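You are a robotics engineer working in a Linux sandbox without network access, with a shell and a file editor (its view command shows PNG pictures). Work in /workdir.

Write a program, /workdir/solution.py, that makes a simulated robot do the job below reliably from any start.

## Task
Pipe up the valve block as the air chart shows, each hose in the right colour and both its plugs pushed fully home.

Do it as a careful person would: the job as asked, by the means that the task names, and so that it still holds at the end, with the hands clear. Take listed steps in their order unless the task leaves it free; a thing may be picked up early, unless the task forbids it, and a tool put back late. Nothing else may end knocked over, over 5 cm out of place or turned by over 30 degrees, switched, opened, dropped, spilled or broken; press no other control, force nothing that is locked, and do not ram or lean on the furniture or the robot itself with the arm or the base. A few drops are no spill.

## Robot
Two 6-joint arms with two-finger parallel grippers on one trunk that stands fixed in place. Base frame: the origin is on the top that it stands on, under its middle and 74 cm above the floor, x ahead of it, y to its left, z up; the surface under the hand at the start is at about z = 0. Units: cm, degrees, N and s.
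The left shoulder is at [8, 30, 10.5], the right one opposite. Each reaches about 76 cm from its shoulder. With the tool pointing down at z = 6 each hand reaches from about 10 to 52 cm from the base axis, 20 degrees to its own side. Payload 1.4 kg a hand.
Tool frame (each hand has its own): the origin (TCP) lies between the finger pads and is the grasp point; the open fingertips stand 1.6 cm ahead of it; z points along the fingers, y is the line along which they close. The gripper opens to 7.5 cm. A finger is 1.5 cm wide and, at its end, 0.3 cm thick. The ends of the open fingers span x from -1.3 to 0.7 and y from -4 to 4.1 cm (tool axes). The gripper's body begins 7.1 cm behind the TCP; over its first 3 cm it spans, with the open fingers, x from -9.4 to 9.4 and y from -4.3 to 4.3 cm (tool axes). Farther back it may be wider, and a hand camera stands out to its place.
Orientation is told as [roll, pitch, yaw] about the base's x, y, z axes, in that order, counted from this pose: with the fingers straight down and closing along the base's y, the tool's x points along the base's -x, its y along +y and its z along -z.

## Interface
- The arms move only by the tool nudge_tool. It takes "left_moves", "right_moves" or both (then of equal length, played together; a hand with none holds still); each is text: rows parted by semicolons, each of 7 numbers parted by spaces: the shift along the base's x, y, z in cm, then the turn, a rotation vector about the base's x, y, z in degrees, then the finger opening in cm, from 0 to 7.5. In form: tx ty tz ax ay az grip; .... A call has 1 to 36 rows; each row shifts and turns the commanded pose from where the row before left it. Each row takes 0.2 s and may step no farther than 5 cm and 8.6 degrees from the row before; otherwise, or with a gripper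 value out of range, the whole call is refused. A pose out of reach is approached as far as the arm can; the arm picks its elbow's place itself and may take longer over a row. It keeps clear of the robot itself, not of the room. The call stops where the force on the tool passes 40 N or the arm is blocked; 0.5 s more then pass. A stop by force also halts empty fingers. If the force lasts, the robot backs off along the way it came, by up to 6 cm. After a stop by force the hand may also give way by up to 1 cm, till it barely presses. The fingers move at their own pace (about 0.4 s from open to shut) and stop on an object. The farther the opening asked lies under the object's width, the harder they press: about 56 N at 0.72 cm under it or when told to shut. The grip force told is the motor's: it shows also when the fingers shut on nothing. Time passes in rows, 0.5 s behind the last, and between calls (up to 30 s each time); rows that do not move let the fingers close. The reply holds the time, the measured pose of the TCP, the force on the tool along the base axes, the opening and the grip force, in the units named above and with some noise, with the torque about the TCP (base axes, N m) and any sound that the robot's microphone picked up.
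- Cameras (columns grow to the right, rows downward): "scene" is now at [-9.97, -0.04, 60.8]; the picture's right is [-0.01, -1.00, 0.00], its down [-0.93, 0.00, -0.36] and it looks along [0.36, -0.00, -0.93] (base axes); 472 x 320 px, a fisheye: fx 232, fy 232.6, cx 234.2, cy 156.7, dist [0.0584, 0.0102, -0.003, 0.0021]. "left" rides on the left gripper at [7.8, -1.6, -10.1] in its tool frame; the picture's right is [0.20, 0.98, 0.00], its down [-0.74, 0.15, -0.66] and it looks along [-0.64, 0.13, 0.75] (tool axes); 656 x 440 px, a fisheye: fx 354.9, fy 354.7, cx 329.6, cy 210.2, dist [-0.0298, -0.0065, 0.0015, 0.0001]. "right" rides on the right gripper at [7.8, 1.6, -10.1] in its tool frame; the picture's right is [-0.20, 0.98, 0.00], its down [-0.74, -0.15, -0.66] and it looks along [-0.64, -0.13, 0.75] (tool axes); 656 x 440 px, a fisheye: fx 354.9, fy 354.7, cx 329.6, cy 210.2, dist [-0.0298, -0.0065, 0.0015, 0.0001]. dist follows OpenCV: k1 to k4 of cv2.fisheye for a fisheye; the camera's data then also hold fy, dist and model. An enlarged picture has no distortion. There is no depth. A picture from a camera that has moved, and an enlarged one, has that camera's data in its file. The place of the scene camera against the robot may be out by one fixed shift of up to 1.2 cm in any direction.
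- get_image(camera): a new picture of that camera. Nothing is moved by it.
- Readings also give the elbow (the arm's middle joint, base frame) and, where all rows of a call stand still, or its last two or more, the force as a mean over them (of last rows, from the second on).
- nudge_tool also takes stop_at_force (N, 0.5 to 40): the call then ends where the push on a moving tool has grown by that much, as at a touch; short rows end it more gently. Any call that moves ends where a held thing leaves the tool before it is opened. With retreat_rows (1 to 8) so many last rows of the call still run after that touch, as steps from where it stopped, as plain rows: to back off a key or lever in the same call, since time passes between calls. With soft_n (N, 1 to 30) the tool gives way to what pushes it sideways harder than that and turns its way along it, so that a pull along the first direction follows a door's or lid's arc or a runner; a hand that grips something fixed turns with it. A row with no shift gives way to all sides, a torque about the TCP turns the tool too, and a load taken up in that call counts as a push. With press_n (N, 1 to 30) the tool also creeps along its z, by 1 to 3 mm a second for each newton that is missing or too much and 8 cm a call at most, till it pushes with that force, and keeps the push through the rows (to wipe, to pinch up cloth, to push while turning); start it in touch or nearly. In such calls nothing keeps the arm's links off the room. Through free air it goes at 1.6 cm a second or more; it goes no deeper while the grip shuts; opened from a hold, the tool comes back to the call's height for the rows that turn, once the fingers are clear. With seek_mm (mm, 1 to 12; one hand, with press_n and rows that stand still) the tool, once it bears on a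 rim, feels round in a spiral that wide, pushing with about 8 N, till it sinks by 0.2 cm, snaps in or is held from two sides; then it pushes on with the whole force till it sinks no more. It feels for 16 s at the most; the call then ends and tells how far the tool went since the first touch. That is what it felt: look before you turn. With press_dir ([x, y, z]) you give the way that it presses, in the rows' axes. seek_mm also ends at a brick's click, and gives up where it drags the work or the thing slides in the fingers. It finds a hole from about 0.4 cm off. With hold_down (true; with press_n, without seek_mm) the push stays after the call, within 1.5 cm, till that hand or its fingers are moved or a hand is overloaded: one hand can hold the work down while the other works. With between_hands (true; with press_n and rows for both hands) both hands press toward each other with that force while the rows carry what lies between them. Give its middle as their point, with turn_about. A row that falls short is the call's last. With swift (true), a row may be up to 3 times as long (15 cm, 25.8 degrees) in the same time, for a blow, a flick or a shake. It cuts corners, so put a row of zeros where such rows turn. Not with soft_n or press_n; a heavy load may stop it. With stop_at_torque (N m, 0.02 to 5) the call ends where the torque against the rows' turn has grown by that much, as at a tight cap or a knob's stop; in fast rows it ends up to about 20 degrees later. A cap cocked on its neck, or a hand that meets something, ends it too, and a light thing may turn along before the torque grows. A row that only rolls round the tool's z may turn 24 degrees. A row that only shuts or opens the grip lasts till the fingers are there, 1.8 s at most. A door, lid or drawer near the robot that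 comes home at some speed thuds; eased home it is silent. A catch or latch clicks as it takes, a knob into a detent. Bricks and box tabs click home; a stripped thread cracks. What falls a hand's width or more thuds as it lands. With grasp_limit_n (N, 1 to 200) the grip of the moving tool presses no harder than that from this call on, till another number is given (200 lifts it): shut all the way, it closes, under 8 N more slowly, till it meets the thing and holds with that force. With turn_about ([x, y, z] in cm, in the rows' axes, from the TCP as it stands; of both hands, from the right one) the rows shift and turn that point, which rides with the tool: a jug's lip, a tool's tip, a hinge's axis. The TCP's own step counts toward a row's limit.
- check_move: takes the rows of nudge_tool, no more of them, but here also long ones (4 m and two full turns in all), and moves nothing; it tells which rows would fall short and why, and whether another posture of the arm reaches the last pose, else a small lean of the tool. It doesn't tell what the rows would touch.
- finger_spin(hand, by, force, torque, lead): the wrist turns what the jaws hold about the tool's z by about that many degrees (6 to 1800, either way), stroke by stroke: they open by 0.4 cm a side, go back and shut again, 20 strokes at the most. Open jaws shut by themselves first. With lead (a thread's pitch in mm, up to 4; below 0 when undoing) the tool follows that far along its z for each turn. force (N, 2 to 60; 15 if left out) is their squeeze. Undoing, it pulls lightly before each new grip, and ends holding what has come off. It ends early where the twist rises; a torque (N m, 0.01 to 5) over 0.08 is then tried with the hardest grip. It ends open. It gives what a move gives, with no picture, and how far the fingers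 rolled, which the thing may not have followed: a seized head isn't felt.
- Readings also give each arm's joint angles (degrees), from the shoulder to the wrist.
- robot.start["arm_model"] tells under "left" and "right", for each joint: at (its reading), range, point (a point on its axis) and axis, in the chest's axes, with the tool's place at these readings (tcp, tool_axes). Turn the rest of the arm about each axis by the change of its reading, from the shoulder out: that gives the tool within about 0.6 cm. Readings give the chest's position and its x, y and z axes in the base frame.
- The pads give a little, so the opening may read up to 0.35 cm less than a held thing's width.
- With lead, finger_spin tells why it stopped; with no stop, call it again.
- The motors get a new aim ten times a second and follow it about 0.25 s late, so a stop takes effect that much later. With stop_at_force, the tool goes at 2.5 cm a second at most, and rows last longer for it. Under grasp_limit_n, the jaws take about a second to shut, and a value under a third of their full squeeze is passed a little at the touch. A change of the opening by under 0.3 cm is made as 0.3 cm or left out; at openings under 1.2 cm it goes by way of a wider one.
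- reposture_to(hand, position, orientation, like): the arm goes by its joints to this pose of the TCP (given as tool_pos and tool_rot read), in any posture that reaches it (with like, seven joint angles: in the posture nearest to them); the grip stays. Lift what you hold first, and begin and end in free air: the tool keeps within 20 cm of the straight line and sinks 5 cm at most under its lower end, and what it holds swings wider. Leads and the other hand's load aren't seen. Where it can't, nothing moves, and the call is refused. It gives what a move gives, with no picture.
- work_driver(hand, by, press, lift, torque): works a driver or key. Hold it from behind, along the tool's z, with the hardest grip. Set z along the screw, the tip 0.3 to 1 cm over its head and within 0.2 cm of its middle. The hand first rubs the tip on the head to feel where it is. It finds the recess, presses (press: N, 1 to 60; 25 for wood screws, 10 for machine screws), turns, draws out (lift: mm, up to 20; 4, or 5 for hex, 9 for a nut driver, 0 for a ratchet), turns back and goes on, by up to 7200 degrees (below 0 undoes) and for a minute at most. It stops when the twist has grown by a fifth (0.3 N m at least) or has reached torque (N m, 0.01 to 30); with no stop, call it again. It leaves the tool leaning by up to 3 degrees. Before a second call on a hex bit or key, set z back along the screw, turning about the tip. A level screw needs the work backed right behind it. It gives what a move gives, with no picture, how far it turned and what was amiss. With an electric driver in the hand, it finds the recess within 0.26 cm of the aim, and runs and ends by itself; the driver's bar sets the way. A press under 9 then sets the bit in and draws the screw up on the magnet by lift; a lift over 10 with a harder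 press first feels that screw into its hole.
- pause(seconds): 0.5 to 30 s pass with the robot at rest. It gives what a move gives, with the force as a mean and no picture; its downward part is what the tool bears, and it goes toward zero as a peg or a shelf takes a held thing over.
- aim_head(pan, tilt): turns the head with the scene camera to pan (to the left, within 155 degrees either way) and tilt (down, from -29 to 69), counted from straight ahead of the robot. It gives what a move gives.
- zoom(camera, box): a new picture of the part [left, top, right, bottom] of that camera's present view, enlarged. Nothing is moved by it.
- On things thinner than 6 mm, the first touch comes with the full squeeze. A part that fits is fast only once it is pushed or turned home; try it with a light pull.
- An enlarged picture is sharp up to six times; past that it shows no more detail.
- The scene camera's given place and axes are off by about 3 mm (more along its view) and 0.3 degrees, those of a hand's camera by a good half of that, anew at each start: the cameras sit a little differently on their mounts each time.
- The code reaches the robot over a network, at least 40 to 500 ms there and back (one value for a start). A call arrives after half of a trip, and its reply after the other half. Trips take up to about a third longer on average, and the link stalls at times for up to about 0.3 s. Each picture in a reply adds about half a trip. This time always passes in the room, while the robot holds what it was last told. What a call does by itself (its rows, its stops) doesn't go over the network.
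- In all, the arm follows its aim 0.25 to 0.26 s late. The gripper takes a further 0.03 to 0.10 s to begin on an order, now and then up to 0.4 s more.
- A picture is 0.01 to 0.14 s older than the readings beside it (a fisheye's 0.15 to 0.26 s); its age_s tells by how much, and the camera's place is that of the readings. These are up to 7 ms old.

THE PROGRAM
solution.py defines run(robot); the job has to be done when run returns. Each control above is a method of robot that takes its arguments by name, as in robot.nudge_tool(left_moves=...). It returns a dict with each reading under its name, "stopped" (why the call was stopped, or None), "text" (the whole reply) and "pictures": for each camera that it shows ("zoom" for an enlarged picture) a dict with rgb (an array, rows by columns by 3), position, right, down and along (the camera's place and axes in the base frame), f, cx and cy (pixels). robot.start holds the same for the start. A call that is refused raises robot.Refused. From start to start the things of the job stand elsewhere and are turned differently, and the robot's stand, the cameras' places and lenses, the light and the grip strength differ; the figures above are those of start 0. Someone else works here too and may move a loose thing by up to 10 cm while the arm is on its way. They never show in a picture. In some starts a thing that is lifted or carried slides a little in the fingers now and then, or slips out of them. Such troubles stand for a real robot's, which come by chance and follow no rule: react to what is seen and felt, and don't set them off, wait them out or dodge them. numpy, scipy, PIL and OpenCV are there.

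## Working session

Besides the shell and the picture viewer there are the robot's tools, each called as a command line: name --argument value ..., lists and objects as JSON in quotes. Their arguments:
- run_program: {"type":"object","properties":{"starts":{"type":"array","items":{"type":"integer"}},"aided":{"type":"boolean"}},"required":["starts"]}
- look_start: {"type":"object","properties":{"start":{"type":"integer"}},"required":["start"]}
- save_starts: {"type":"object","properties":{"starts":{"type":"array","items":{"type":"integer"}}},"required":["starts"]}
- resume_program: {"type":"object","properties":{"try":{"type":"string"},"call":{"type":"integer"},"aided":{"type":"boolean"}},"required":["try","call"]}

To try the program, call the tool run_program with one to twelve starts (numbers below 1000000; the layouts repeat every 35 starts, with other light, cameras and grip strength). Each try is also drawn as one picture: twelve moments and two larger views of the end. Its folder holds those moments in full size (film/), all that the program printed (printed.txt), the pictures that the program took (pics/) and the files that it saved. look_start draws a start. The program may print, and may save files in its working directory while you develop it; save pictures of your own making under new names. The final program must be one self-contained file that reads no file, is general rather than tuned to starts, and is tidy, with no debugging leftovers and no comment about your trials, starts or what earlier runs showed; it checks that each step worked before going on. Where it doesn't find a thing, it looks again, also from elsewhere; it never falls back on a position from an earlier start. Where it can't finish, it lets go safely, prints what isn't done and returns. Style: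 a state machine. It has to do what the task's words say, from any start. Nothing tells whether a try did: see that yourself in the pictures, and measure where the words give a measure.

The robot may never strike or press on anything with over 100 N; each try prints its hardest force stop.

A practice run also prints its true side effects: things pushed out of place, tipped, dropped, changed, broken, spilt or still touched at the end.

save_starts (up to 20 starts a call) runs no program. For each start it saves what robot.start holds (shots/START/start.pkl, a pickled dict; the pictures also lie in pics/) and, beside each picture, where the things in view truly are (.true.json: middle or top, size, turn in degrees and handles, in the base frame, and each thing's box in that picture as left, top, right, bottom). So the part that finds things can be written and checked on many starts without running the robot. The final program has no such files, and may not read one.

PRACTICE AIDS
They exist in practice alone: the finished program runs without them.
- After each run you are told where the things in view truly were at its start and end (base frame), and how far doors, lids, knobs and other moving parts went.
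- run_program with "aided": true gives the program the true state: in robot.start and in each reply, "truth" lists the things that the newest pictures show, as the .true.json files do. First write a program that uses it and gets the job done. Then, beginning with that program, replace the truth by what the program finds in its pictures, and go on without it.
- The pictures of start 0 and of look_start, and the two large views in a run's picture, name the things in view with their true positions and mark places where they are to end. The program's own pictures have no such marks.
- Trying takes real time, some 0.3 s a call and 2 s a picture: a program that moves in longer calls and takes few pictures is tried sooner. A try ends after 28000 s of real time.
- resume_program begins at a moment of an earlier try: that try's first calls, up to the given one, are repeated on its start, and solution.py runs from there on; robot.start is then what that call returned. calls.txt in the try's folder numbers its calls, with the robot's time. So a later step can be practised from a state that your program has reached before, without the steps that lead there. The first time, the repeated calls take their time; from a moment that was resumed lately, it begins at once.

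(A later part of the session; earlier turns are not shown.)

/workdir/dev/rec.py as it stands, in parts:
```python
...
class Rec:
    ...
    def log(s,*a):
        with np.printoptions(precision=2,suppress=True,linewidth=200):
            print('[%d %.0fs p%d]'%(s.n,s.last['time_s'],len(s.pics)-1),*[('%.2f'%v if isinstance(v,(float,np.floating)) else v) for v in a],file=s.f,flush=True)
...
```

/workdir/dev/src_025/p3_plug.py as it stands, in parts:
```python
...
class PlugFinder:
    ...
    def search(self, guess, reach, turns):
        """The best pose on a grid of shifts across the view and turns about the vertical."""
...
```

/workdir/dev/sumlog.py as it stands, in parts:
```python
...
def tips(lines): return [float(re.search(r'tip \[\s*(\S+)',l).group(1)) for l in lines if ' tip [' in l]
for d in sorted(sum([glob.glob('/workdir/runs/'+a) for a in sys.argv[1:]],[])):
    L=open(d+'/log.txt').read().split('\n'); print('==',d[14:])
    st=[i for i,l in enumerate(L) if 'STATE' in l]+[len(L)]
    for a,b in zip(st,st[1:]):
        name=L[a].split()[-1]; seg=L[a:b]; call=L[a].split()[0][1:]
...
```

View /workdir/runs/027_start289/film.png

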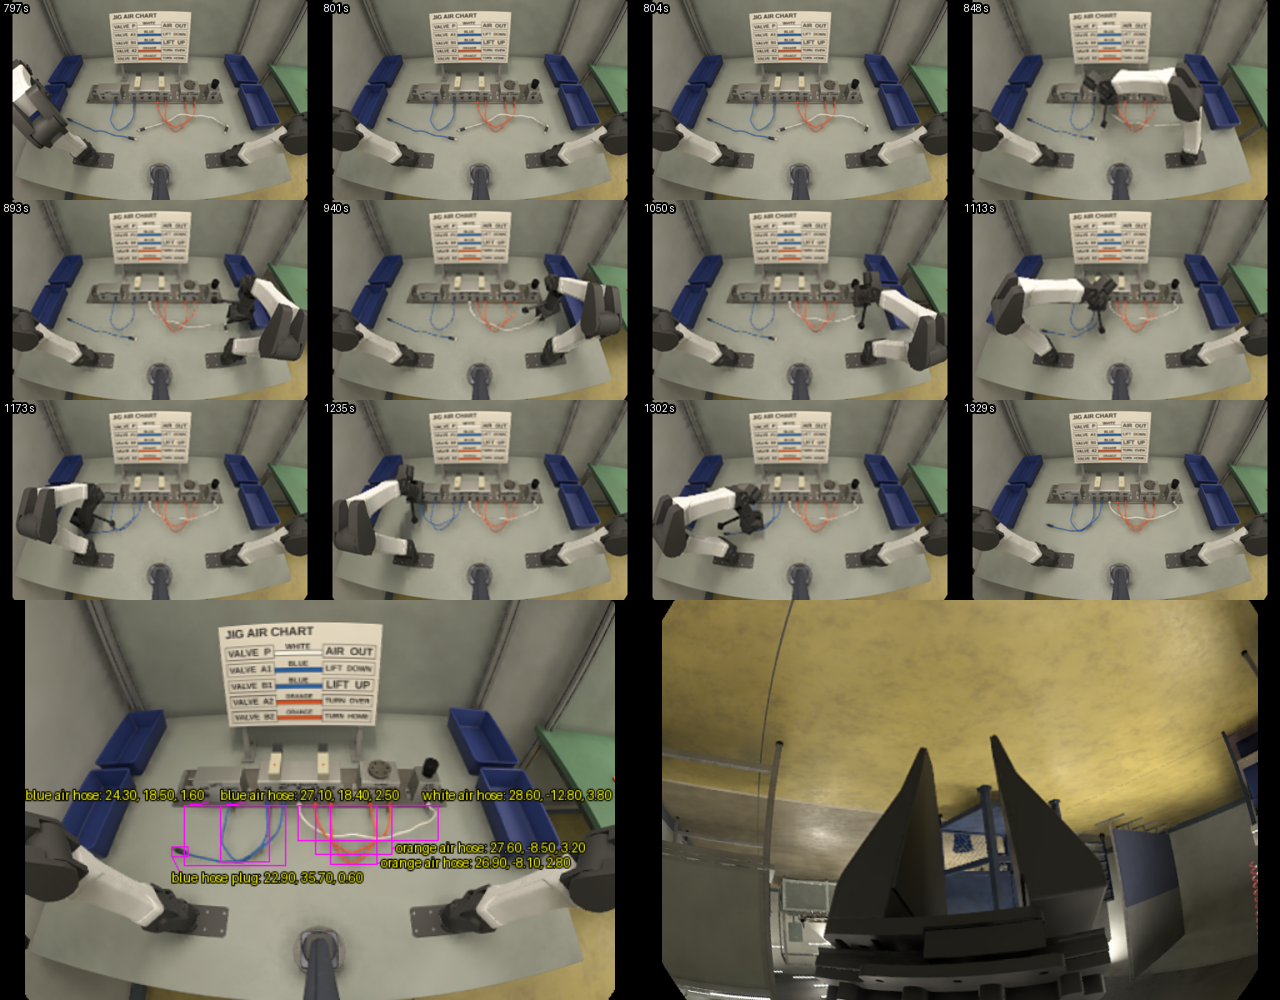

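View /workdir/runs/028_start289/film.png

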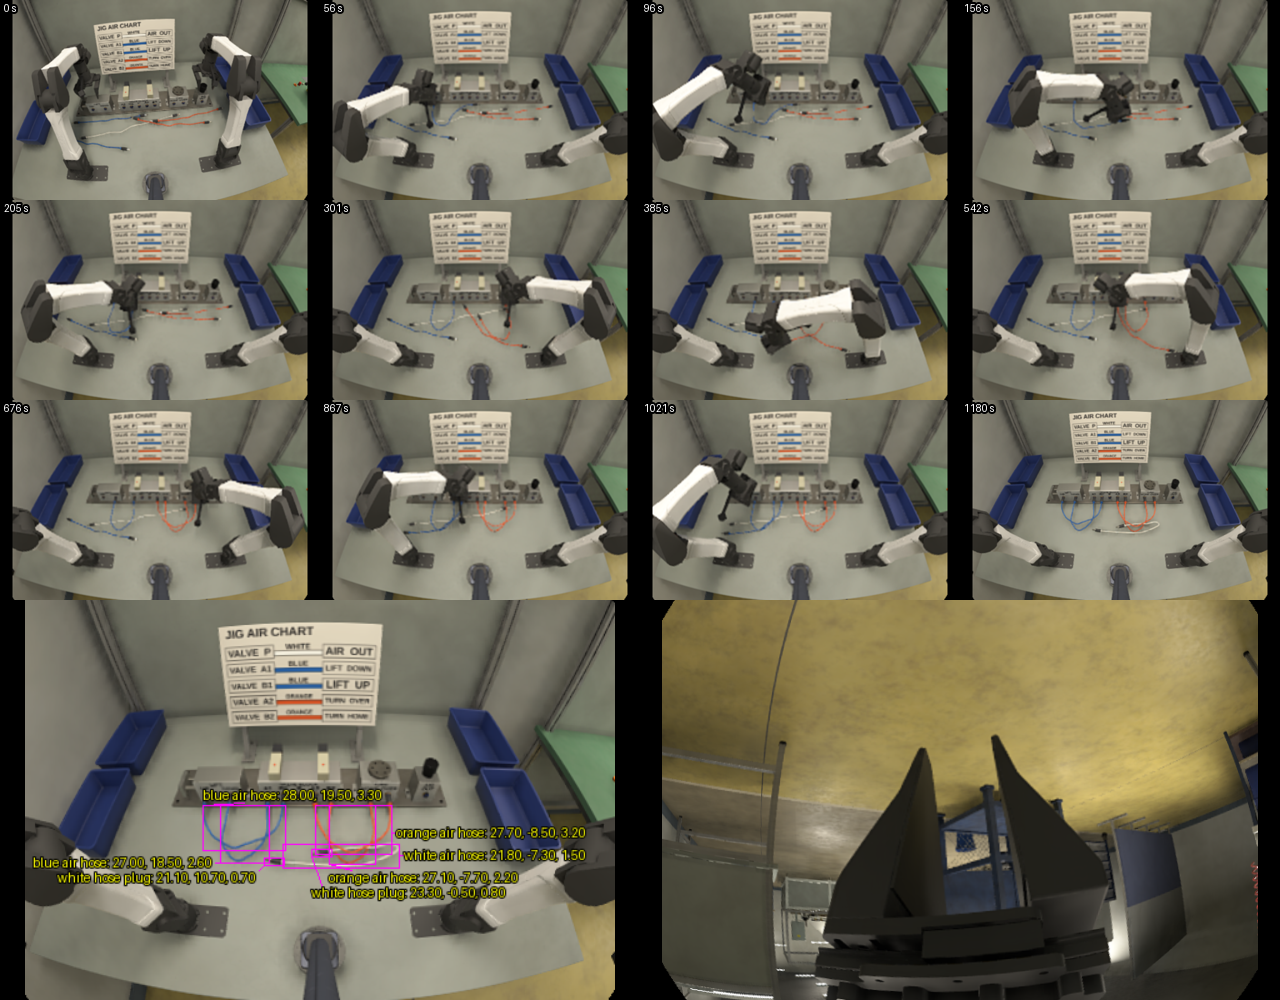

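```bash
cd /workdir/runs; sed -n '108,122p' 027_start289/log.txt | cut -c1-210; echo; awk -F'[][ ]' '$2>=207 && $2<=275' 027_start289/log.txt | grep -v support | cut -c1-170
```

```text
[60 890s p28]    . right n 36 [25.59, -32.94, 12.54] [7.3, -10.9, -69.4] F [-0.2, 0.0, -0.1] w 2.76  
[61 893s p28]    . right n 10 [23.48, -32.54, 6.32] [-0.6, -7.7, -103.1] F [0.3, 0.7, 1.0] w 2.76  
[61 893s p28] STATE take_hose
[62 893s p29] offset [-0.61  0.41 -0.05] 0.82
[63 894s p29]    . right n 3 [23.33, -31.97, 3.87] [-0.2, -8.1, -103.2] F [1.3, -0.4, 0.2] w 2.76  
[64 897s p29]    . right n 18 [23.21, -31.97, 1.66] [-0.3, -8.1, -103.4] F [-0.6, -0.4, 3.7] w 2.76 {'stop_at_force': 5} ["stopped in row 12 (right hand): the force on the tool changed by as much as was asked; 
[65 898s p29]    . right n 2 [23.21, -31.95, 1.67] [-0.4, -8.0, -103.4] F [-0.03, 0.32, 1.84] w 1.47  
[66 900s p29]    . right n 9 [23.22, -31.93, 1.65] [-0.3, -8.0, -103.4] F [-0.2, -1.3, 4.0] w 1.44 {'stop_at_force': 5} ["stopped in row 3 (right hand): the force on the tool changed by as much as was asked; th
[67 901s p29]    . right n 2 [23.1, -31.98, 2.23] [-0.3, -8.0, -103.0] F [0.47, -0.81, 6.75] w 0.33  ['heard: thud', 'stopped in row 1 (right hand): the force on the tool passed its limit at 70 N (the readings 
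[67 901s p29] STATE shift
[68 908s p29]    . right n 13 [26.47, -27.54, 4.79] [-0.1, -7.8, -75.1] F [0.7, 0.4, 1.2] w 0.30 {'stop_at_force': 12} 
[69 910s p29]    . right n 7 [26.71, -27.35, 3.07] [-0.1, -8.0, -74.6] F [0.8, -0.3, 1.2] w 0.30 {'stop_at_force': 5} 
[69 910s p29] STATE release
[70 911s p29]    . right n 2 [26.67, -27.33, 3.01] [-0.2, -8.0, -74.6] F [-0.52, -0.37, 0.56] w 2.82  
[70 911s p29] STATE withdraw

[207 1152s p88]   hose white [4, 9] 0
[207 1152s p88]   hose blue [1, 2] 0
[207 1152s p88]   hose orange [5, 8] 0
[207 1152s p88]   hose orange [6, 7] 0
[207 1152s p88]   hose blue [3, (19.1, 36.7, 98, 0.99)] 1
[207 1152s p88] STATE plan
[207 1152s p88] MOVE fit 3.90 left blue [19.13 36.75  0.7 ] 97.50 port 0 (0, 14) grip [19.57 35.01  1.54] [97.5 38.  14. ] goal [30.43 29.64  5.37] laid None slide 0.00
[207 1152s p88] STATE approach
[208 1163s p88]    . left n 36 [26.15, 29.77, 12.37] [2.9, -16.6, 35.4] F [-0.2, -0.1, 0.6] w 2.85  
[209 1167s p88]    . left n 15 [21.19, 34.93, 6.69] [18.7, -36.1, 86.1] F [-0.4, -0.2, 0.1] w 2.85  
[209 1167s p88] STATE take_plug
[210 1167s p89] offset [-0.76  0.06  0.25] 0.88
[211 1167s p90] sight [18.49 36.33  0.85] 91.11 -0.05 0.49 moved [ 0.12 -0.47 -0.1 ]
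[212 1170s p90]    . left n 5 [18.9, 34.81, 3.95] [16.6, -34.7, 82.7] F [1.4, -0.4, -0.4] w 2.85 {'stop_at_force': 10} 
[213 1170s p91] sight [18.31 36.7   0.71] 89.42 -0.01 0.55 moved [-0.18  0.36 -0.14]
[214 1172s p91]    . left n 3 [18.52, 34.77, 2.26] [16.9, -35.7, 79.3] F [0.9, -0.1, -0.2] w 2.85 {'stop_at_force': 10} 
[215 1172s p92] sight [18.3  36.46  0.83] 89.77 -0.01 0.60 moved [-0.01 -0.24  0.12]
[216 1173s p92]    . left n 2 [18.52, 34.81, 2.18] [17.2, -35.7, 78.9] F [-0.02, -0.3, 0.03] w 2.04  
[217 1175s p92]    . left n 4 [18.52, 34.83, 2.04] [17.6, -35.7, 78.7] F [1.2, -2.4, 2.4] w 2.04 {'stop_at_force': 5} ["stopped in row 4 (left hand): the force on the too
[217 1175s p92] at grip [ 0.31 -0.07  0.19]
[218 1176s p92]    . left n 2 [18.56, 34.81, 2.03] [17.5, -35.8, 78.7] F [-0.01, -0.27, 1.44] w 1.23  
[218 1176s p92] STATE carry
[219 1186s p92]    . left n 23 [30.28, 29.76, 5.29] [-0.1, -38.0, 0.7] F [-0.4, 0.0, 0.3] w 1.23 {'stop_at_force': 12} 
[219 1186s p92] STATE inspect
[221 1188s p93]    . left n 4 [30.37, 30.15, 5.79] [2.8, -37.3, -5.1] F [-0.88, -0.33, -1.54] w 1.23  
[222 1188s p94] held [0.31 0.07 0.15] along -0.15 pitch -0.40 0.54 blue
[222 1188s p94] STATE align
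[223 1188s p95]    tip [-3.42  0.04 -1.04] tilt [ 0.    3.36 -0.57] tool [-0.57 34.24 -0.14]
[224 1190s p95]    . left n 5 [31.37, 30.01, 6.56] [3.2, -39.6, -5.7] F [0.14, 0.57, -0.48] w 1.23  
[225 1190s p96]    tip [-2.41 -0.01 -0.23] tilt [ 0.    1.17 -0.7 ] tool [-0.69 36.43 -0.11]
[226 1192s p96]    . left n 5 [32.71, 29.93, 6.77] [3.3, -40.7, -5.9] F [-1.35, 0.55, -1.0] w 1.23  
[227 1192s p97]    tip [-1.05 -0.11  0.09] tilt [ 0.   -0.04 -0.84] tool [-0.84 37.64 -0.08]
[228 1193s p97]    . left n 3 [33.21, 29.92, 6.77] [3.4, -40.9, -5.0] F [-1.75, 0.53, -0.95] w 1.23  
[229 1193s p98]    tip [-0.51 -0.05  0.1 ] tilt [ 0.   -0.23 -0.01] tool [-0.01 37.83 -0.04]
[229 1193s p98] STATE push
[230 1195s p98]    . left n 4 [33.76, 30.02, 6.69] [3.6, -40.6, -4.9] F [-4.03, 0.87, 1.44] w 1.23  
[230 1195s p98]    bear 0.00 travel 0.76
[231 1196s p98]    . left n 5 [33.85, 30.07, 6.71] [3.6, -40.0, -4.9] F [-7.63, 0.19, 4.02] w 1.20  
[231 1196s p98]    bear 3.00 travel 0.84
[232 1198s p98]    . left n 5 [34.2, 30.09, 6.86] [3.6, -40.7, -4.6] F [-5.77, 0.65, -0.68] w 1.17  
[232 1198s p98]    bear 6.00 travel 1.20
[233 1200s p98]    . left n 5 [34.76, 30.07, 6.87] [3.9, -41.3, -4.8] F [-9.29, 0.29, -2.48] w 1.17  
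[233 1200s p98]    bear 9.00 travel 1.77
[234 1201s p98]    . left n 5 [34.98, 30.14, 6.83] [3.7, -40.4, -4.7] F [-19.9, -0.18, 6.86] w 1.17  
[234 1201s p98]    bear 11.50 travel 1.98
[235 1201s p99]    tip [ 0.96  0.04 -0.02] tilt [-0.    0.87  0.4 ] tool [ 0.4  36.73  0.31]
[236 1203s p99]    . left n 4 [35.02, 30.07, 6.85] [3.8, -40.5, -4.9] F [-20.4, 0.46, 5.01] w 1.17  
[236 1203s p99]    bear 14.00 travel 2.02
[237 1204s p99]    . left n 4 [35.14, 30.02, 6.8] [3.8, -40.1, -4.9] F [-26.03, 0.56, 10.8] w 1.17  
[237 1204s p99]    bear 16.00 travel 2.13
[238 1206s p99]    . left n 4 [35.21, 30.05, 6.8] [3.8, -40.1, -4.9] F [-28.12, 0.39, 12.06] w 1.17  
[238 1206s p99]    bear 18.00 travel 2.20
[239 1207s p99]    . left n 4 [35.27, 30.09, 6.82] [3.8, -40.1, -4.8] F [-30.45, 0.6, 11.71] w 1.17  
[239 1207s p99]    bear 20.00 travel 2.26
[240 1211s p99]    . left n 18 [34.82, 30.04, 6.61] [3.3, -39.5, -4.4] F [-3.94, -0.18, 5.26] w 1.17  
[240 1211s p99]    bear 0.00 travel 1.80
[241 1211s p100]    tip [ 1.06  0.04 -0.1 ] tilt [-0.    1.05  0.47] tool [ 0.47 36.55  0.16]
[241 1211s p100] RESULT False 1.06
[242 1213s p100]    . left n 4 [34.77, 30.03, 6.64] [3.4, -40.0, -4.5] F [3.77, -0.19, -0.07] w 1.17  
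[242 1213s p100]    bear 2.00 travel -0.18
[243 1214s p100]    . left n 4 [34.75, 30.07, 6.58] [3.3, -39.8, -4.3] F [-0.33, -0.39, 1.57] w 1.17  
[243 1214s p100]    bear 4.00 travel -0.16
[244 1216s p100]    . left n 4 [34.7, 30.07, 6.57] [3.1, -39.7, -4.2] F [3.18, -0.35, 0.5] w 1.17  
[244 1216s p100]    bear 6.00 travel -0.10
[245 1217s p100]    . left n 4 [34.53, 30.03, 6.5] [2.9, -39.4, -4.2] F [7.68, 0.04, -0.42] w 1.17  
[245 1217s p100]    bear 8.00 travel 0.07
[246 1218s p100]    . left n 4 [34.06, 29.93, 6.46] [2.9, -38.7, -4.2] F [5.84, 0.02, 2.83] w 1.17  
[246 1218s p100]    bear 10.00 travel 0.55
[247 1220s p100]    . left n 5 [30.02, 30.08, 4.76] [2.3, -29.5, -3.8] F [1.04, 0.13, -0.19] w 1.17  
[247 1220s p100]    bear 12.00 travel 4.82
[248 1222s p100]    . left n 7 [30.69, 30.16, 6.79] [3.2, -40.7, -4.1] F [0.91, -0.22, 0.56] w 1.17  
[248 1222s p100]    bear 0.00 travel 3.89
[249 1223s p100]    . left n 2 [30.42, 30.12, 7.02] [3.2, -41.7, -4.2] F [-0.1, 0.0, 0.2] w 1.17  
[249 1223s p100] STATE inspect
[251 1225s p101]    . left n 5 [29.81, 30.11, 5.46] [3.0, -39.9, -4.1] F [-0.08, -0.25, 0.84] w 1.17  
[252 1225s p102] held [0.36 0.06 0.12] along -0.23 pitch -5.00 0.51 blue
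[252 1225s p102] STATE align
[253 1225s p103]    tip [-3.98  0.11 -1.  ] tilt [ 0.   -3.84  0.65] tool [ 0.64 36.84 -0.09]
[254 1228s p103]    . left n 7 [32.18, 30.1, 6.85] [2.9, -38.2, -4.5] F [-1.27, -0.3, -1.07] w 1.17  
[255 1228s p104]    tip [-1.68  0.03  0.32] tilt [ 0.   -2.14  0.13] tool [ 0.12 35.14 -0.04]
[256 1229s p104]    . left n 4 [32.84, 30.07, 6.69] [2.9, -36.9, -4.9] F [-1.37, -0.6, -1.16] w 1.17  
[257 1229s p105]    tip [-1.06  0.01  0.13] tilt [ 0.   -0.88 -0.2 ] tool [-0.2  33.88 -0.01]
[258 1231s p105]    . left n 3 [33.15, 30.05, 6.6] [2.8, -36.4, -4.9] F [-1.09, -0.47, -1.03] w 1.17  
[259 1231s p106]    tip [-0.77  0.01  0.01] tilt [ 0.   -0.26 -0.2 ] tool [-0.2  33.26 -0.02]
[260 1232s p106]    . left n 3 [33.26, 30.03, 6.48] [2.8, -36.1, -4.9] F [-1.83, 0.1, -0.91] w 1.17  
[261 1232s p107]    tip [-0.7   0.01 -0.12] tilt [ 0.    0.03 -0.2 ] tool [-0.2  32.97 -0.02]
[262 1234s p107]    . left n 3 [33.59, 30.04, 6.67] [2.9, -36.9, -4.9] F [-1.37, 0.07, -0.72] w 1.17  
[263 1234s p108]    tip [-0.33  0.    0.11] tilt [ 0.   -0.76 -0.2 ] tool [-0.2  33.76 -0.01]
[263 1234s p108] STATE push
[264 1235s p108]    . left n 3 [34.04, 30.06, 6.63] [2.9, -36.8, -4.9] F [-1.69, 0.18, -1.05] w 1.17  
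[264 1235s p108]    bear 0.00 travel 0.65
[265 1237s p108]    . left n 5 [34.32, 30.06, 6.63] [3.0, -37.0, -5.0] F [-4.46, 0.12, -0.78] w 1.17  
[265 1237s p108]    bear 3.00 travel 0.93
[266 1238s p108]    . left n 5 [34.85, 30.12, 6.69] [3.1, -37.4, -5.0] F [-6.23, -0.28, -1.99] w 1.17  
[266 1238s p108]    bear 6.00 travel 1.47
[267 1240s p108]    . left n 6 [35.08, 30.04, 6.7] [3.2, -36.7, -5.2] F [-16.5, 0.6, 7.14] w 1.17  
[267 1240s p108]    bear 9.00 travel 1.69
[268 1242s p108]    . left n 5 [35.18, 30.05, 6.68] [3.3, -36.4, -5.2] F [-18.48, 0.65, 9.38] w 1.17  
[268 1242s p108]    bear 11.50 travel 1.78
[269 1242s p109]    tip [ 0.98  0.02 -0.02] tilt [ 0.    0.32 -0.19] tool [-0.19 32.68  0.16]
[270 1243s p109]    . left n 4 [35.22, 30.06, 6.73] [3.5, -36.7, -5.3] F [-15.28, 0.71, 7.92] w 1.17  
[270 1243s p109]    bear 14.00 travel 1.83
[271 1245s p109]    . left n 4 [35.32, 30.19, 6.7] [3.3, -36.4, -5.0] F [-24.3, -0.07, 10.35] w 1.17  
[271 1245s p109]    bear 16.00 travel 1.92
[272 1246s p109]    . left n 4 [35.38, 30.11, 6.7] [3.4, -36.5, -5.2] F [-27.19, 0.08, 12.56] w 1.17  
[272 1246s p109]    bear 18.00 travel 1.99
[273 1248s p109]    . left n 4 [35.06, 30.12, 6.54] [3.1, -35.4, -4.9] F [-29.89, 0.23, 11.92] w 1.17  ['stopped in row 4 (left hand): the arm was blocked; the commanded 
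[273 1248s p109]    bear 20.00 travel 1.65
[274 1248s p110]    tip [ 1.06  0.02 -0.13] tilt [ 0.    0.88 -0.18] tool [-0.18 32.12  0.22]
[274 1248s p110] RESULT False 1.06
[274 1248s p110] SNAG the plug does not go home 
[274 1248s p110] STATE put_back
[275 1250s p110]    . left n 5 [34.94, 30.11, 6.49] [3.0, -35.6, -4.8] F [3.64, -0.4, 1.02] w 1.17  
[275 1250s p110]    bear 2.00 travel -0.14
```

```bash
cd /workdir/dev; cat src/p6_rig.py
```

```text
# ---------------------------------------------------------------- the robot

HARDEST_PUSH = 30.0


class Snag(Exception):
    """A step did not work out; the job backs off and plans again."""


class Rig:
    """The robot's controls in terms of poses."""

    def __init__(self, robot):
        self.robot = robot
        self.take(robot.start)
        self.grip = {side: 7.5 for side in SIDES}
        self.lens = {name: Picture(data) for name, data in robot.start["pictures"].items()}
        self.mount = {side: self.pose[side].inverse() @ self.lens[side].pose for side in SIDES}
        self.head_aim, self.head_shift = None, np.zeros(3)

    def take(self, reading):
        self.reading = reading
        self.pose = {side: Pose(np.array(reading[side + "_tool_pos"], float), Rotation.from_euler(
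            "xyz", reading[side + "_tool_rot"], degrees=True).as_matrix() @ TOOL_DOWN) for side in SIDES}

    def width(self, side):
        return self.reading[side + "_grip_width"]

    def outline(self):
        """Balls that fill the lower parts of both arms."""
        balls = []
        for side, base in ARM_BASE.items():
            shoulder = base + SHOULDER[1] * UP
            balls += [(middle, 3.6) for middle in np.linspace(base, shoulder, 6)]
            balls += [(middle, 2.9) for middle in np.linspace(shoulder, self.reading[side + "_elbow"], 14)]
        return balls

    def aim_head(self, pan, tilt):
        if self.head_aim == (pan, tilt):
            return
        self.head_aim = (pan, tilt)
        self.robot.aim_head(pan=pan, tilt=tilt)
        self.take(self.robot.pause(seconds=0.5))
        self.lens["scene"] = Picture(self.robot.get_image(camera="scene")["pictures"]["scene"])

    def hand_picture(self, side, around=None):
        """A picture from a hand camera, enlarged on points in the tool's frame if given."""
        if around is None:
            picture = self.lens[side] = Picture(self.robot.get_image(camera=side)["pictures"][side])
        else:
            picture = self.zoom(side, self.lens[side].pixels(around, self.mount[side]))
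        self.pose[side] = picture.pose @ self.mount[side].inverse()
        return picture

    def head_picture(self, around):
        picture = self.zoom("scene", self.lens["scene"].pixels(around - self.head_shift))
        picture.pose = picture.pose.shifted(self.head_shift)
        return picture

    def zoom(self, camera, pixels):
        lens = self.lens[camera]
        pixels = pixels.reshape(-1, 2)
        low = np.clip(pixels.min(axis=0), 0, lens.size - 20)
        high = np.clip(pixels.max(axis=0), low + 16, lens.size - 1)
        reply = self.robot.zoom(camera=camera, box=[int(v) for v in (*low, *high)])
        return Picture(reply["pictures"]["zoom"], lens.gains)

    @staticmethod
    def steps(last, path, stride):
        """Rows of shift and turn that lead from a pose through a list of others."""
        rows = []
        for pose in path:
            shift, turn = pose.pos - last.pos, spin_of(pose.rot @ last.rot.T)
            count = int(np.ceil(max(np.linalg.norm(shift) / stride, np.linalg.norm(turn) / 8.0, 0.5)))
            rows += [np.concatenate([shift, turn]) / count] * count
            last = pose
        return rows

    def play(self, rows, **options):
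        """Plays rows for one or both hands; returns why the robot stopped, if it did."""
        length = max(len(r) for r in rows.values())
        for first in range(0, length, 36):
            for side, moves in rows.items():
                moves = (moves + [np.zeros(6)] * length)[first:min(first + 36, length)]
                options[side + "_moves"] = "; ".join(
                    " ".join(f"{v:.3f}" for v in (*move, self.grip[side])) for move in moves)
            self.take(self.robot.nudge_tool(**options))
            if self.reading["stopped"] or "out of reach" in self.reading["text"]:
                return self.reading["stopped"] or "a pose is out of reach"
        return None

    def follow(self, paths, stride=4.0, rest=1, **options):
        """Leads hands through lists of poses; raises Snag if the move is cut short."""
        rows = {side: self.steps(self.pose[side], path, stride) + [np.zeros(6)] * rest for side, path in paths.items()}
        stopped = self.play(rows, **options)
        if stopped:
            raise Snag(stopped)
        for side, path in paths.items():
            error = path[-1].inverse() @ self.pose[side]
            if np.linalg.norm(error.pos) > 2.5 or np.linalg.norm(spin_of(error.rot)) > 8.0:
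                raise Snag("the hand did not arrive")

    def feel(self, side, path, stride):
        """Leads a hand slowly through a list of poses until it touches something."""
        self.play({side: self.steps(self.pose[side], path, stride)}, stop_at_force=5)

    def set_grip(self, side, opening):
        self.grip[side] = opening
        self.play({side: [np.zeros(6)] * 2})


class Thrust:
    """A straight push or pull on the held plug that allows for the give of the joints."""

    def __init__(self, rig, side, tip, direction):
        self.rig, self.side, self.tip, self.direction = rig, side, tip, direction
        self.start = self.aim = rig.pose[side]
        self.force = 0.0
        self.snapped = False

    def travel(self):
        return (self.rig.pose[self.side].place(self.tip) - self.start.place(self.tip)) @ self.direction

    def bear(self, force, lead):
        """Asks for `force`, a little ahead of where the tip is; False if it must not be raised further."""
        rig, side = self.rig, self.side
        pose = self.start.shifted((self.travel() + lead) * self.direction)
        aim = strained(side, pose, pose.place(self.tip), force * self.direction)
        stopped = rig.play({side: rig.steps(self.aim, [aim], 0.6) + [np.zeros(6)] * 2})
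        self.snapped |= "snap" in rig.reading["text"]
        note("   bear", force, "travel", self.travel())  # DEV
        felt = -np.dot(rig.reading[side + "_contact_force"], self.direction)
        lost = stopped or (force > 13.0 and felt < 4.0)
        self.aim, self.force = (rig.pose[side], 0.0) if lost else (aim, force)
        return not lost and felt < HARDEST_PUSH

    def rise(self, *forces):
        """Bears with each force in turn, until a snap is heard."""
        return all(self.bear(force, 0.1) for force in forces if not self.snapped)

    def relax(self):
        if self.force:
            self.bear(0.0, -0.015 * self.force)
```

```bash
cd /workdir/dev; cat > p1.py <<'E'
import re,glob,sys,collections,numpy as np
rows=[]
for d in sorted(sum((glob.glob('/workdir/runs/'+g) for g in sys.argv[1].split()),[])):
    try: L=open(d+'/log.txt').read().split('\n')
    except: continue
    cur=None
    for i,l in enumerate(L):
        m=re.search(r'MOVE (fit|push) \S+ (\w+) (\w+) .* port (\d+) \((.*?)\)',l)
        if m: side,port,style=m[2],int(m[4]),m[5]
        m=re.search(r'held \[(.*?)\] along (\S+) pitch (\S+)',l)
        if m: held=(np.array(m[1].split(),float),float(m[2]),float(m[3]))
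        if 'STATE push' in l: cur=[]; snap=None; tips=[]
        if cur is not None:
            m=re.search(r'bear (\S+) travel (\S+)',l)
            if m:
                F=np.array(re.search(r'F \[(.*?)\]',L[i-1])[1].split(','),float); cur.append((float(m[1]),float(m[2]),F,'snap' in L[i-1]))
            m=re.search(r'tip \[(.*?)\].*tool \[(.*?)\]',l)
            if m: tips.append((float(m[1].split()[0]),float(m[2].split()[1])))
            m=re.search(r'RESULT (\w+) (\S+)',l)
            if m:
                k=next((j for j,c in enumerate(cur) if c[3]),None)
                pre=cur[k-1] if k else max(cur,key=lambda c:c[0])
                rows.append(dict(run=d.split('/')[-1],side=side,port=port,style=style,held=held,ok=m[1]=='True',depth=float(m[2]),force=cur[k][0] if k is not None else pre[0],pre=pre,lean=tips[-1][1]))
                cur=None
G=collections.defaultdict(list)
for r in rows: G[r['side'],r['port']].append(r)
for k in sorted(G):
    R=[r for r in G[k] if r['ok']]
    if R: print(k,len(R),'of',len(G[k]),'snap at',np.percentile([r['force'] for r in R],[0,50,90,100]),'felt-cmd',np.percentile([-r['pre'][2][0]-r['pre'][0] for r in R],[10,50,90]).round(1),'Fz',np.percentile([r['pre'][2][2] for r in R],[10,50,90]).round(1),'feltmax',max(-r['pre'][2][0] for r in R))
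for r in rows:
    if not r['ok']: print(r['run'],r['side'],r['port'],r['style'],r['held'],r['depth'],'lean',r['lean'],r['pre'])
E
python p1.py '019* 020* 021* 022* 023* 025* 026* 027* 028*'
```

```text
('left', 0) 62 of 75 snap at [11.5 14.  16.  22. ] felt-cmd [0.1 4.3 6.6] Fz [-3.9  1.6  5.2] feltmax 22.51
('left', 1) 60 of 63 snap at [11.5 14.  16.  18. ] felt-cmd [1.9 4.3 5.9] Fz [-1.3  1.7  4.1] feltmax 21.77
('left', 2) 60 of 68 snap at [14. 16. 18. 20.] felt-cmd [1.1 3.4 5.1] Fz [-0.8  1.5  3.2] feltmax 19.99
('left', 3) 63 of 75 snap at [14.  18.  19.6 20. ] felt-cmd [0.5 2.6 4.4] Fz [-2.   0.7  2.8] feltmax 19.93
('left', 4) 23 of 38 snap at [14. 16. 18. 18.] felt-cmd [1.3 3.2 4.5] Fz [-0.5  0.6  3.4] feltmax 19.45
('left', 6) 1 of 3 snap at [16. 16. 16. 16.] felt-cmd [5.1 5.1 5.1] Fz [1.1 1.1 1.1] feltmax 19.1
('left', 7) 6 of 6 snap at [18. 18. 21. 22.] felt-cmd [0.6 1.4 2.8] Fz [-1.3  0.4  2.2] feltmax 20.48
('left', 8) 7 of 7 snap at [16.  20.  20.8 22. ] felt-cmd [-2.   1.2  2.6] Fz [-2.8  0.1  1.8] feltmax 19.77
('right', 4) 38 of 41 snap at [16. 18. 20. 20.] felt-cmd [0.3 2.1 3.5] Fz [-2.1 -0.1  2.9] feltmax 19.57
('right', 5) 60 of 67 snap at [14. 18. 18. 20.] felt-cmd [1.3 2.5 4.1] Fz [-1.4  0.6  3.4] feltmax 19.64
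('right', 6) 59 of 69 snap at [14. 18. 18. 20.] felt-cmd [1.3 2.7 4.9] Fz [-1.7  0.9  3.7] feltmax 19.57
('right', 7) 54 of 61 snap at [11.5 14.  17.4 20. ] felt-cmd [1.4 4.4 5.8] Fz [-1.8  2.1  5. ] feltmax 19.55
('right', 8) 53 of 59 snap at [11.5 14.  16.  20. ] felt-cmd [1.3 4.3 6.4] Fz [-1.1  2.2  5.2] feltmax 20.46
('right', 9) 58 of 67 snap at [11.5 14.  16.  22. ] felt-cmd [1.2 3.8 7.4] Fz [-2.3  1.   5. ] feltmax 30.01
019_start18 right 7 0, 0 (array([ 0.36,  0.13, -0.3 ]), -0.47, -0.0) -0.04 lean 37.76 (11.5, 0.59, array([-12.43,  -0.19,   0.27]), False)
019_start18 left 2 0, 0 (array([ 0.2 , -0.32, -0.18]), -0.27, 1.3) 0.12 lean 39.08 (11.5, 0.7, array([-7.95,  0.92, -5.16]), False)
019_start38 left 4 0, 0 (array([ 0.15, -0.07, -0.05]), -0.14, -0.5) -0.17 lean 36.82 (11.5, 0.52, array([-10.57,   1.1 ,   2.49]), False)
019_start46 left 1 0, 0 (array([-0.35,  0.01,  0.68]), 0.7, 0.5) 0.56 lean 38.19 (20.0, 1.2, array([-24.94,   0.66,   5.38]), False)
019_start46 right 5 0, -14 (array([0.45, 0.06, 0.16]), -0.25, 0.6) -0.14 lean 37.9 (11.5, 0.61, array([-10.47,  -0.65,  -2.21]), False)
019_start46 right 6 0, 0 (array([ 0.31,  0.06, -0.08]), -0.29, 0.8) -0.16 lean 38.18 (11.5, 0.49, array([-11.48,  -1.16,   1.47]), False)
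019_start46 right 7 0, 0 (array([ 0.28,  0.07, -0.1 ]), -0.28, -0.0) -0.26 lean 37.12 (11.5, 0.55, array([-13.63,  -0.94,  -1.92]), False)
019_start46 right 9 0, 0 (array([-0.01,  0.08,  0.08]), 0.06, -0.4) -0.02 lean 37.96 (11.5, 0.4, array([-17.98,   0.21,   2.26]), False)
019_start46 left 0 0, 0 (array([-0.29, -0.  ,  0.55]), 0.56, -2.2) 0.6 lean 35.41 (20.0, 1.14, array([-27.99,   0.86,   6.7 ]), False)
019_start46 left 0 0, 0 (array([-0.22, -0.01,  0.53]), 0.5, -0.2) 1.67 lean 37.26 (20.0, 2.55, array([-24.68,   0.8 ,  -0.07]), False)
019_start51 right 5 0, -14 (array([ 0.32, -0.23,  0.18]), -0.14, 0.5) 0.13 lean 38.47 (11.5, 0.61, array([-9.12, -1.89, -4.48]), False)
019_start76 right 8 15, 0 (array([-0.08, -0.02,  0.11]), 0.13, 0.1) 0.09 lean 37.84 (11.5, 0.58, array([-14.61,  -1.41,   3.53]), False)
019_start81 right 6 0, 0 (array([ 0.23, -0.23,  0.06]), -0.15, 0.6) -0.21 lean 37.84 (11.5, 0.41, array([-11.9 ,  -0.67,  -1.98]), False)
019_start81 right 6 0, 0 (array([ 0.23, -0.23,  0.06]), -0.14, 0.5) -0.14 lean 37.79 (11.5, 0.53, array([-11.11,  -1.19,  -1.51]), False)
019_start81 right 6 0, 0 (array([ 0.24, -0.23,  0.03]), -0.17, 0.6) -0.17 lean 38.24 (11.5, 0.34, array([-11.13,  -1.14,   1.73]), False)
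019_start81 right 7 0, 0 (array([ 0.62, -0.2 ,  0.37]), -0.26, 0.6) -0.02 lean 38.45 (11.5, 0.46, array([-14.92,  -1.15,   2.67]), False)
019_start81 left 3 0, 0 (array([-0.06, -0.  , -0.02]), 0.03, -0.3) 0.11 lean 37.68 (11.5, 0.5, array([-8.67,  1.01, -4.06]), False)
019_start86 left 4 0, 0 (array([-0.45, -0.03,  0.73]), 0.8, -1.9) 0.77 lean 35.61 (26.0, 1.64, array([-30.22,   1.11,   3.96]), False)
019_start86 left 4 0, 0 (array([-0.42, -0.01,  0.7 ]), 0.75, -2.9) 0.73 lean 34.35 (26.0, 1.85, array([-27.81,   1.82,   1.43]), False)
019_start86 left 4 0, 0 (array([-0.34, -0.04,  0.65]), 0.66, -0.5) 0.62 lean 36.53 (20.0, 1.38, array([-23.23,   1.68,   2.42]), False)
019_start86 left 4 0, 0 (array([-0.35, -0.03,  0.65]), 0.67, -1.5) 0.58 lean 35.84 (20.0, 1.41, array([-22.18,  -1.52,   5.28]), False)
019_start86 left 4 0, 0 (array([-0.41, -0.01,  0.74]), 0.77, -1.8) 0.73 lean 35.51 (24.0, 1.65, array([-30.18,   3.5 ,   4.81]), False)
019_start86 left 4 0, 0 (array([-0.37, -0.03,  0.68]), 0.7, -2.3) 0.68 lean 35.0 (20.0, 1.68, array([-25.5 ,   3.73,   2.74]), False)
019_start86 left 4 0, 0 (array([-0.35, -0.03,  0.69]), 0.69, -0.7) 0.66 lean 36.71 (20.0, 1.45, array([-24.  ,   1.64,   2.74]), False)
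019_start86 left 4 0, 0 (array([-0.39, -0.02,  0.74]), 0.75, -1.4) 0.72 lean 35.87 (26.0, 1.79, array([-27.51,  -0.84,   5.4 ]), False)
019_start86 left 4 0, 0 (array([-0.39, -0.02,  0.73]), 0.74, -2.1) 0.72 lean 35.16 (26.0, 1.89, array([-31.3 ,   2.85,   4.96]), False)
019_start88 right 5 0, -14 (array([ 0.4 , -0.03, -0.01]), -0.31, 1.3) -0.11 lean 38.4 (11.5, 0.54, array([-12.34,   1.89,   1.86]), False)
020_start105 left 6 0, -14 (array([ 0.52, -0.03,  0.36]), -0.18, 1.1) -0.05 lean 39.66 (11.5, 0.35, array([-13.52,   1.98,  -1.63]), False)
020_start105 left 3 0.0, 0.0 (array([ 0.21, -0.07, -0.12]), -0.24, 0.1) 1.63 lean 37.51 (20.0, 0.46, array([-23.72,   0.68,   6.41]), False)
020_start107 left 2 0, 0 (array([ 0.03, -0.16, -0.12]), -0.1, -2.6) 0.16 lean 35.48 (11.5, 0.72, array([-7.31, -0.26, -5.86]), False)
020_start110 left 3 0, 14 (array([ 0.31, -0.44, -0.05]), -0.28, 0.7) -0.05 lean 37.82 (11.5, 0.64, array([-13.63,   2.91,  -1.11]), False)
020_start110 left 2 0, 0 (array([ 0.12, -0.46, -0.03]), -0.11, -0.2) -0.32 lean 36.76 (11.5, 0.42, array([-13.28,   2.89,   0.44]), False)
020_start112 left 1 0, 0 (array([ 0.18, -0.14, -0.12]), -0.22, 0.2) -0.26 lean 36.83 (11.5, 0.49, array([-15.84,  -0.47,   5.89]), False)
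020_start112 left 3 0, 0 (array([ 0.16, -0.13, -0.07]), -0.17, 0.1) -0.17 lean 37.2 (11.5, 0.53, array([-10.67,   0.8 ,  -0.12]), False)
020_start113 left 3 -15, 0 (array([0.09, 0.03, 0.12]), -0.01, -5.8) -0.13 lean 31.19 (11.5, 0.63, array([-12.52,   0.65,  -1.36]), False)
020_start114 right 6 0, 0 (array([ 0.2 , -0.01,  0.07]), -0.12, -0.1) 0.23 lean 37.83 (11.5, 0.61, array([-8.31,  0.05, -4.2 ]), False)
020_start120 left 2 0, 14 (array([ 0.35, -0.21,  0.1 ]), -0.22, -1.2) -0.04 lean 36.71 (11.5, 0.28, array([-12.71,   0.  ,  -1.52]), False)
020_start120 left 3 0, 0 (array([ 0.5 , -0.22, -0.15]), -0.49, -0.3) -0.02 lean 37.73 (11.5, 0.51, array([-13.52,   3.62,  -0.35]), False)
020_start120 right 8 0, 0 (array([ 0.34, -0.04,  0.1 ]), -0.21, -1.2) -0.04 lean 36.06 (11.5, 0.68, array([-17.58,  -0.46,   3.28]), False)
020_start120 right 7 0, 0 (array([ 0.46, -0.05, -0.06]), -0.4, -0.0) 0.01 lean 36.89 (11.5, 0.85, array([-15.39,  -2.9 ,   3.26]), False)
020_start46 right 5 0, -14 (array([0.19, 0.07, 0.25]), 0.01, 0.2) -0.27 lean 37.26 (11.5, 0.51, array([-12.21,  -1.66,  -1.65]), False)
020_start46 right 4 0, 0 (array([0.18, 0.06, 0.03]), -0.13, -0.4) -0.04 lean 37.67 (11.5, 0.58, array([-14.19,  -3.56,   2.87]), False)
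020_start86 right 5 0, -14 (array([ 0.31, -0.05,  0.06]), -0.2, 0.4) -0.09 lean 37.5 (11.5, 0.68, array([-13.6 ,  -2.37,  -0.36]), False)
020_start86 left 4 0, 0 (array([-0.  , -0.18,  0.15]), 0.09, 0.7) -0.08 lean 38.54 (11.5, 0.46, array([-12.32,  -0.8 ,   1.3 ]), False)
021_start105 right 8 15, 0 (array([ 0.15,  0.08, -0.08]), -0.17, -0.3) 0.12 lean 37.6 (11.5, 0.48, array([-13.91,  -0.84,   4.06]), False)
021_start141 right 8 0, 0 (array([0.2 , 0.11, 0.01]), -0.15, 0.3) -0.0 lean 37.75 (11.5, 0.57, array([-15.15,  -2.05,   2.  ]), False)
021_start143 right 5 0, -14 (array([ 0.28, -0.03,  0.27]), -0.05, 1.3) -0.12 lean 38.77 (11.5, 0.61, array([-15.05,  -2.47,   1.45]), False)
021_start143 right 6 0, 0 (array([ 0.2 , -0.06,  0.07]), -0.12, -0.3) -0.08 lean 36.83 (11.5, 0.67, array([-12.05,  -1.92,   0.47]), False)
021_start144 left 2 0, 14 (array([0.43, 0.12, 0.25]), -0.18, 0.6) -0.02 lean 38.67 (11.5, 0.43, array([-12.9 ,   0.79,  -0.28]), False)
021_start148 right 9 0, 0 (array([ 0.16, -0.12,  0.16]), -0.03, -0.1) -0.13 lean 36.81 (11.5, 0.6, array([-15.29,  -1.28,   0.72]), False)
021_start149 left 2 0, 0 (array([ 0.17,  0.09, -0.1 ]), -0.19, 0.1) -0.19 lean 37.26 (11.5, 0.69, array([-14.19,   1.94,   0.87]), False)
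021_start149 left 3 0, 0 (array([ 0.23,  0.12, -0.08]), -0.23, -0.6) 0.02 lean 36.76 (11.5, 0.69, array([-12.34,   3.92,   1.27]), False)
021_start149 right 4 0, 0 (array([0.19, 0.15, 0.11]), -0.08, -0.3) -0.11 lean 37.8 (11.5, 0.57, array([-11.81,  -1.87,   1.08]), False)
021_start151 left 2 0, 0 (array([0.35, 0.24, 0.03]), -0.26, -0.1) -0.06 lean 37.72 (11.5, 0.53, array([-15.57,   3.69,   1.52]), False)
021_start151 left 3 0, 0 (array([ 0.35,  0.23, -0.03]), -0.3, 0.1) -0.1 lean 37.97 (11.5, 0.47, array([-14.87,   0.42,   2.84]), False)
021_start154 right 7 15, 0 (array([-0.02, -0.01,  0.05]), 0.04, -1.6) 0.06 lean 35.95 (11.5, 0.61, array([-12.8 ,  -0.52,   2.46]), False)
021_start154 right 9 0, -14 (array([-0.08,  0.04,  0.33]), 0.26, -2.2) 0.97 lean 34.29 (24.0, 1.37, array([0.5, 0.4, 1.5]), False)
021_start154 right 9 0, -14 (array([-0.18,  0.02,  0.36]), 0.34, -6.4) 1.13 lean 29.72 (22.0, 1.7, array([-24.35,   0.15,   4.19]), False)
021_start154 left 0 15, 14 (array([ 0.09, -0.12,  0.62]), 0.28, -3.8) -0.19 lean 33.41 (11.5, 0.57, array([-15.27,  -1.65,   3.09]), False)
021_start154 left 0 15, 14 (array([-0.01, -0.09,  0.77]), 0.44, -4.1) -0.02 lean 34.05 (11.5, 0.59, array([-17.09,  -2.08,   3.41]), False)
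021_start154 left 0 15, 14 (array([-0.03, -0.09,  0.81]), 0.48, -4.4) 0.02 lean 32.72 (11.5, 0.81, array([-16.83,  -1.37,   3.12]), False)
021_start154 left 0 15, 14 (array([-0.03, -0.09,  0.81]), 0.47, -4.4) 0.02 lean 33.38 (11.5, 0.57, array([-17.75,  -2.  ,   3.94]), False)
021_start154 left 0 15, 14 (array([-0.02, -0.1 ,  0.79]), 0.45, -5.0) -0.0 lean 32.15 (11.5, 0.71, array([-13.58,  -1.55,   1.98]), False)
021_start154 left 6 0.0, 0.0 (array([-0.12, -0.04,  0.13]), 0.18, -1.2) 1.62 lean 37.72 (20.0, 0.55, array([-22.71,   2.08,   5.27]), False)
021_start155 left 4 -15, 0 (array([ 0.27,  0.16, -0.11]), -0.28, -0.9) -0.02 lean 36.81 (11.5, 0.67, array([-13.43,   3.13,   1.07]), False)
021_start155 right 9 0, 0 (array([0.03, 0.07, 0.08]), 0.02, -0.1) 1.61 lean 37.17 (20.0, 2.48, array([-26.98,   1.95,   8.07]), False)
021_start155 right 6 0, 0 (array([ 0.2 ,  0.08, -0.04]), -0.18, -0.2) -0.06 lean 36.76 (11.5, 0.73, array([-12.  ,  -1.29,  -1.9 ]), False)
021_start76 left 3 15, 14 (array([ 0.46, -0.27,  0.01]), -0.37, -1.6) -0.07 lean 35.23 (11.5, 0.82, array([-12.01,  -0.31,   3.38]), False)
022_start180 right 9 0, -14 (array([ 0.2 , -0.04,  0.24]), -0.01, 0.3) 1.14 lean 36.75 (22.0, 1.61, array([-25.13,   0.16,   7.98]), False)
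022_start180 left 0 0, 0 (array([ 0.19,  0.06, -0.05]), -0.18, -0.7) 0.13 lean 37.06 (11.5, 0.5, array([-16.81,   0.98,   3.9 ]), False)
022_start184 right 6 0, 0 (array([0.21, 0.07, 0.03]), -0.15, -0.8) -0.07 lean 36.18 (11.5, 0.63, array([-11.11,  -1.94,   0.64]), False)
022_start184 right 8 0, 0 (array([ 0.32,  0.08, -0.  ]), -0.25, 0.1) -0.03 lean 37.5 (11.5, 0.54, array([-17.05,  -2.57,   3.15]), False)
022_start184 right 4 0, 0 (array([0.2 , 0.08, 0.11]), -0.09, 0.1) -0.09 lean 38.26 (11.5, 0.6, array([-14.74,  -2.44,  -0.03]), False)
022_start184 left 0 0, 14 (array([ 0.3 , -0.15,  0.21]), -0.1, 0.5) 1.19 lean 37.32 (22.0, 1.57, array([-31.57,   0.1 ,  10.48]), False)
022_start188 right 7 15, 14 (array([ 0.38, -0.03,  0.25]), -0.15, -0.1) 0.04 lean 37.78 (11.5, 0.39, array([-13.09,  -0.48,   1.67]), False)
022_start189 left 4 0.0, 0.0 (array([ 0.37, -0.12,  0.08]), -0.24, -1.3) 1.65 lean 37.76 (20.0, 0.5, array([-27.41,   3.63,   5.94]), False)
022_start191 right 7 0, 0 (array([ 0.29, -0.04, -0.03]), -0.25, 0.2) 0.27 lean 38.35 (11.5, 0.59, array([-16.19,  -1.65,   3.4 ]), False)
022_start191 left 1 -15, -14 (array([ 0.28, -0.45,  0.44]), 0.05, -0.2) -0.29 lean 37.2 (11.5, 0.38, array([-13.25,   3.67,  -1.85]), False)
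022_start192 left 3 0, 0 (array([ 0.29, -0.08,  0.01]), -0.22, -0.1) -0.14 lean 37.34 (11.5, 0.44, array([-10.93,  -0.38,  -1.04]), False)
022_start193 left 3 0, 0 (array([ 0.09, -0.05,  0.14]), 0.02, 0.7) -0.11 lean 38.48 (11.5, 0.44, array([-12.48,  -0.97,   4.04]), False)
023_start211 left 3 0, 0 (array([ 0.32,  0.12, -0.22]), -0.38, 2.2) -0.03 lean 39.49 (11.5, 0.53, array([-13.73,   1.79,   1.83]), False)
023_start211 right 6 0, 0 (array([ 0.15,  0.1 , -0.17]), -0.22, 0.8) 0.14 lean 38.23 (11.5, 0.81, array([-9.76, -0.49, -4.71]), False)
023_start214 left 2 0, 14 (array([0.49, 0.02, 0.23]), -0.24, 0.8) -0.13 lean 37.95 (11.5, 0.64, array([-13.17,  -0.14,   1.06]), False)
023_start216 right 6 0, 0 (array([0.32, 0.13, 0.  ]), -0.25, 0.7) -0.04 lean 37.97 (11.5, 0.77, array([-12.75,  -1.52,   0.  ]), False)
023_start216 right 9 0, 0 (array([0.09, 0.14, 0.09]), -0.02, -0.1) 1.6 lean 36.42 (20.0, 2.33, array([-31.86,   1.87,  14.6 ]), False)
023_start218 right 5 0, 0 (array([-0.09, -0.1 ,  0.05]), 0.1, 0.4) -0.1 lean 38.2 (11.5, 0.59, array([-11.31,   1.51,   3.23]), False)
023_start219 right 9 15, 14 (array([ 0.31, -0.03,  0.18]), -0.14, -0.4) 1.08 lean 36.49 (22.0, 1.46, array([-32.45,  -1.26,  10.28]), False)
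023_start225 left 4 0.0, 0.0 (array([0.18, 0.09, 0.05]), -0.11, 0.3) 1.54 lean 37.44 (20.0, 0.62, array([-25.92,   3.44,   4.71]), False)
023_start225 right 8 0.0, 0.0 (array([0.35, 0.08, 0.18]), -0.17, -0.1) 1.58 lean 37.37 (20.0, 0.53, array([-30.03,  -3.29,  10.69]), False)
023_start225 right 9 0.0, 0.0 (array([0.35, 0.08, 0.18]), -0.17, -0.1) 1.64 lean 37.81 (20.0, 0.51, array([-31.3 ,   0.17,  13.53]), False)
023_start259 left 4 0, 0 (array([ 0.06, -0.18,  0.03]), -0.03, -0.4) -0.14 lean 36.91 (11.5, 0.37, array([-10.72,   2.74,  -2.18]), False)
027_start289 left 0 0, 14 (array([0.31, 0.07, 0.15]), -0.15, -0.4) 1.06 lean 36.55 (20.0, 2.26, array([-30.45,   0.6 ,  11.71]), False)
027_start289 left 0 0, 14 (array([0.36, 0.06, 0.12]), -0.23, -5.0) 1.06 lean 32.12 (20.0, 1.65, array([-29.89,   0.23,  11.92]), False)
028_start289 left 0 0, 14 (array([0.34, 0.05, 0.15]), -0.18, -0.0) 1.13 lean 36.56 (22.0, 1.87, array([-26.38,   0.29,  11.54]), False)
028_start289 left 0 0, 14 (array([0.41, 0.06, 0.08]), -0.3, -4.8) 0.77 lean 32.47 (20.0, 1.4, array([-28.65,   0.23,  10.25]), False)
```

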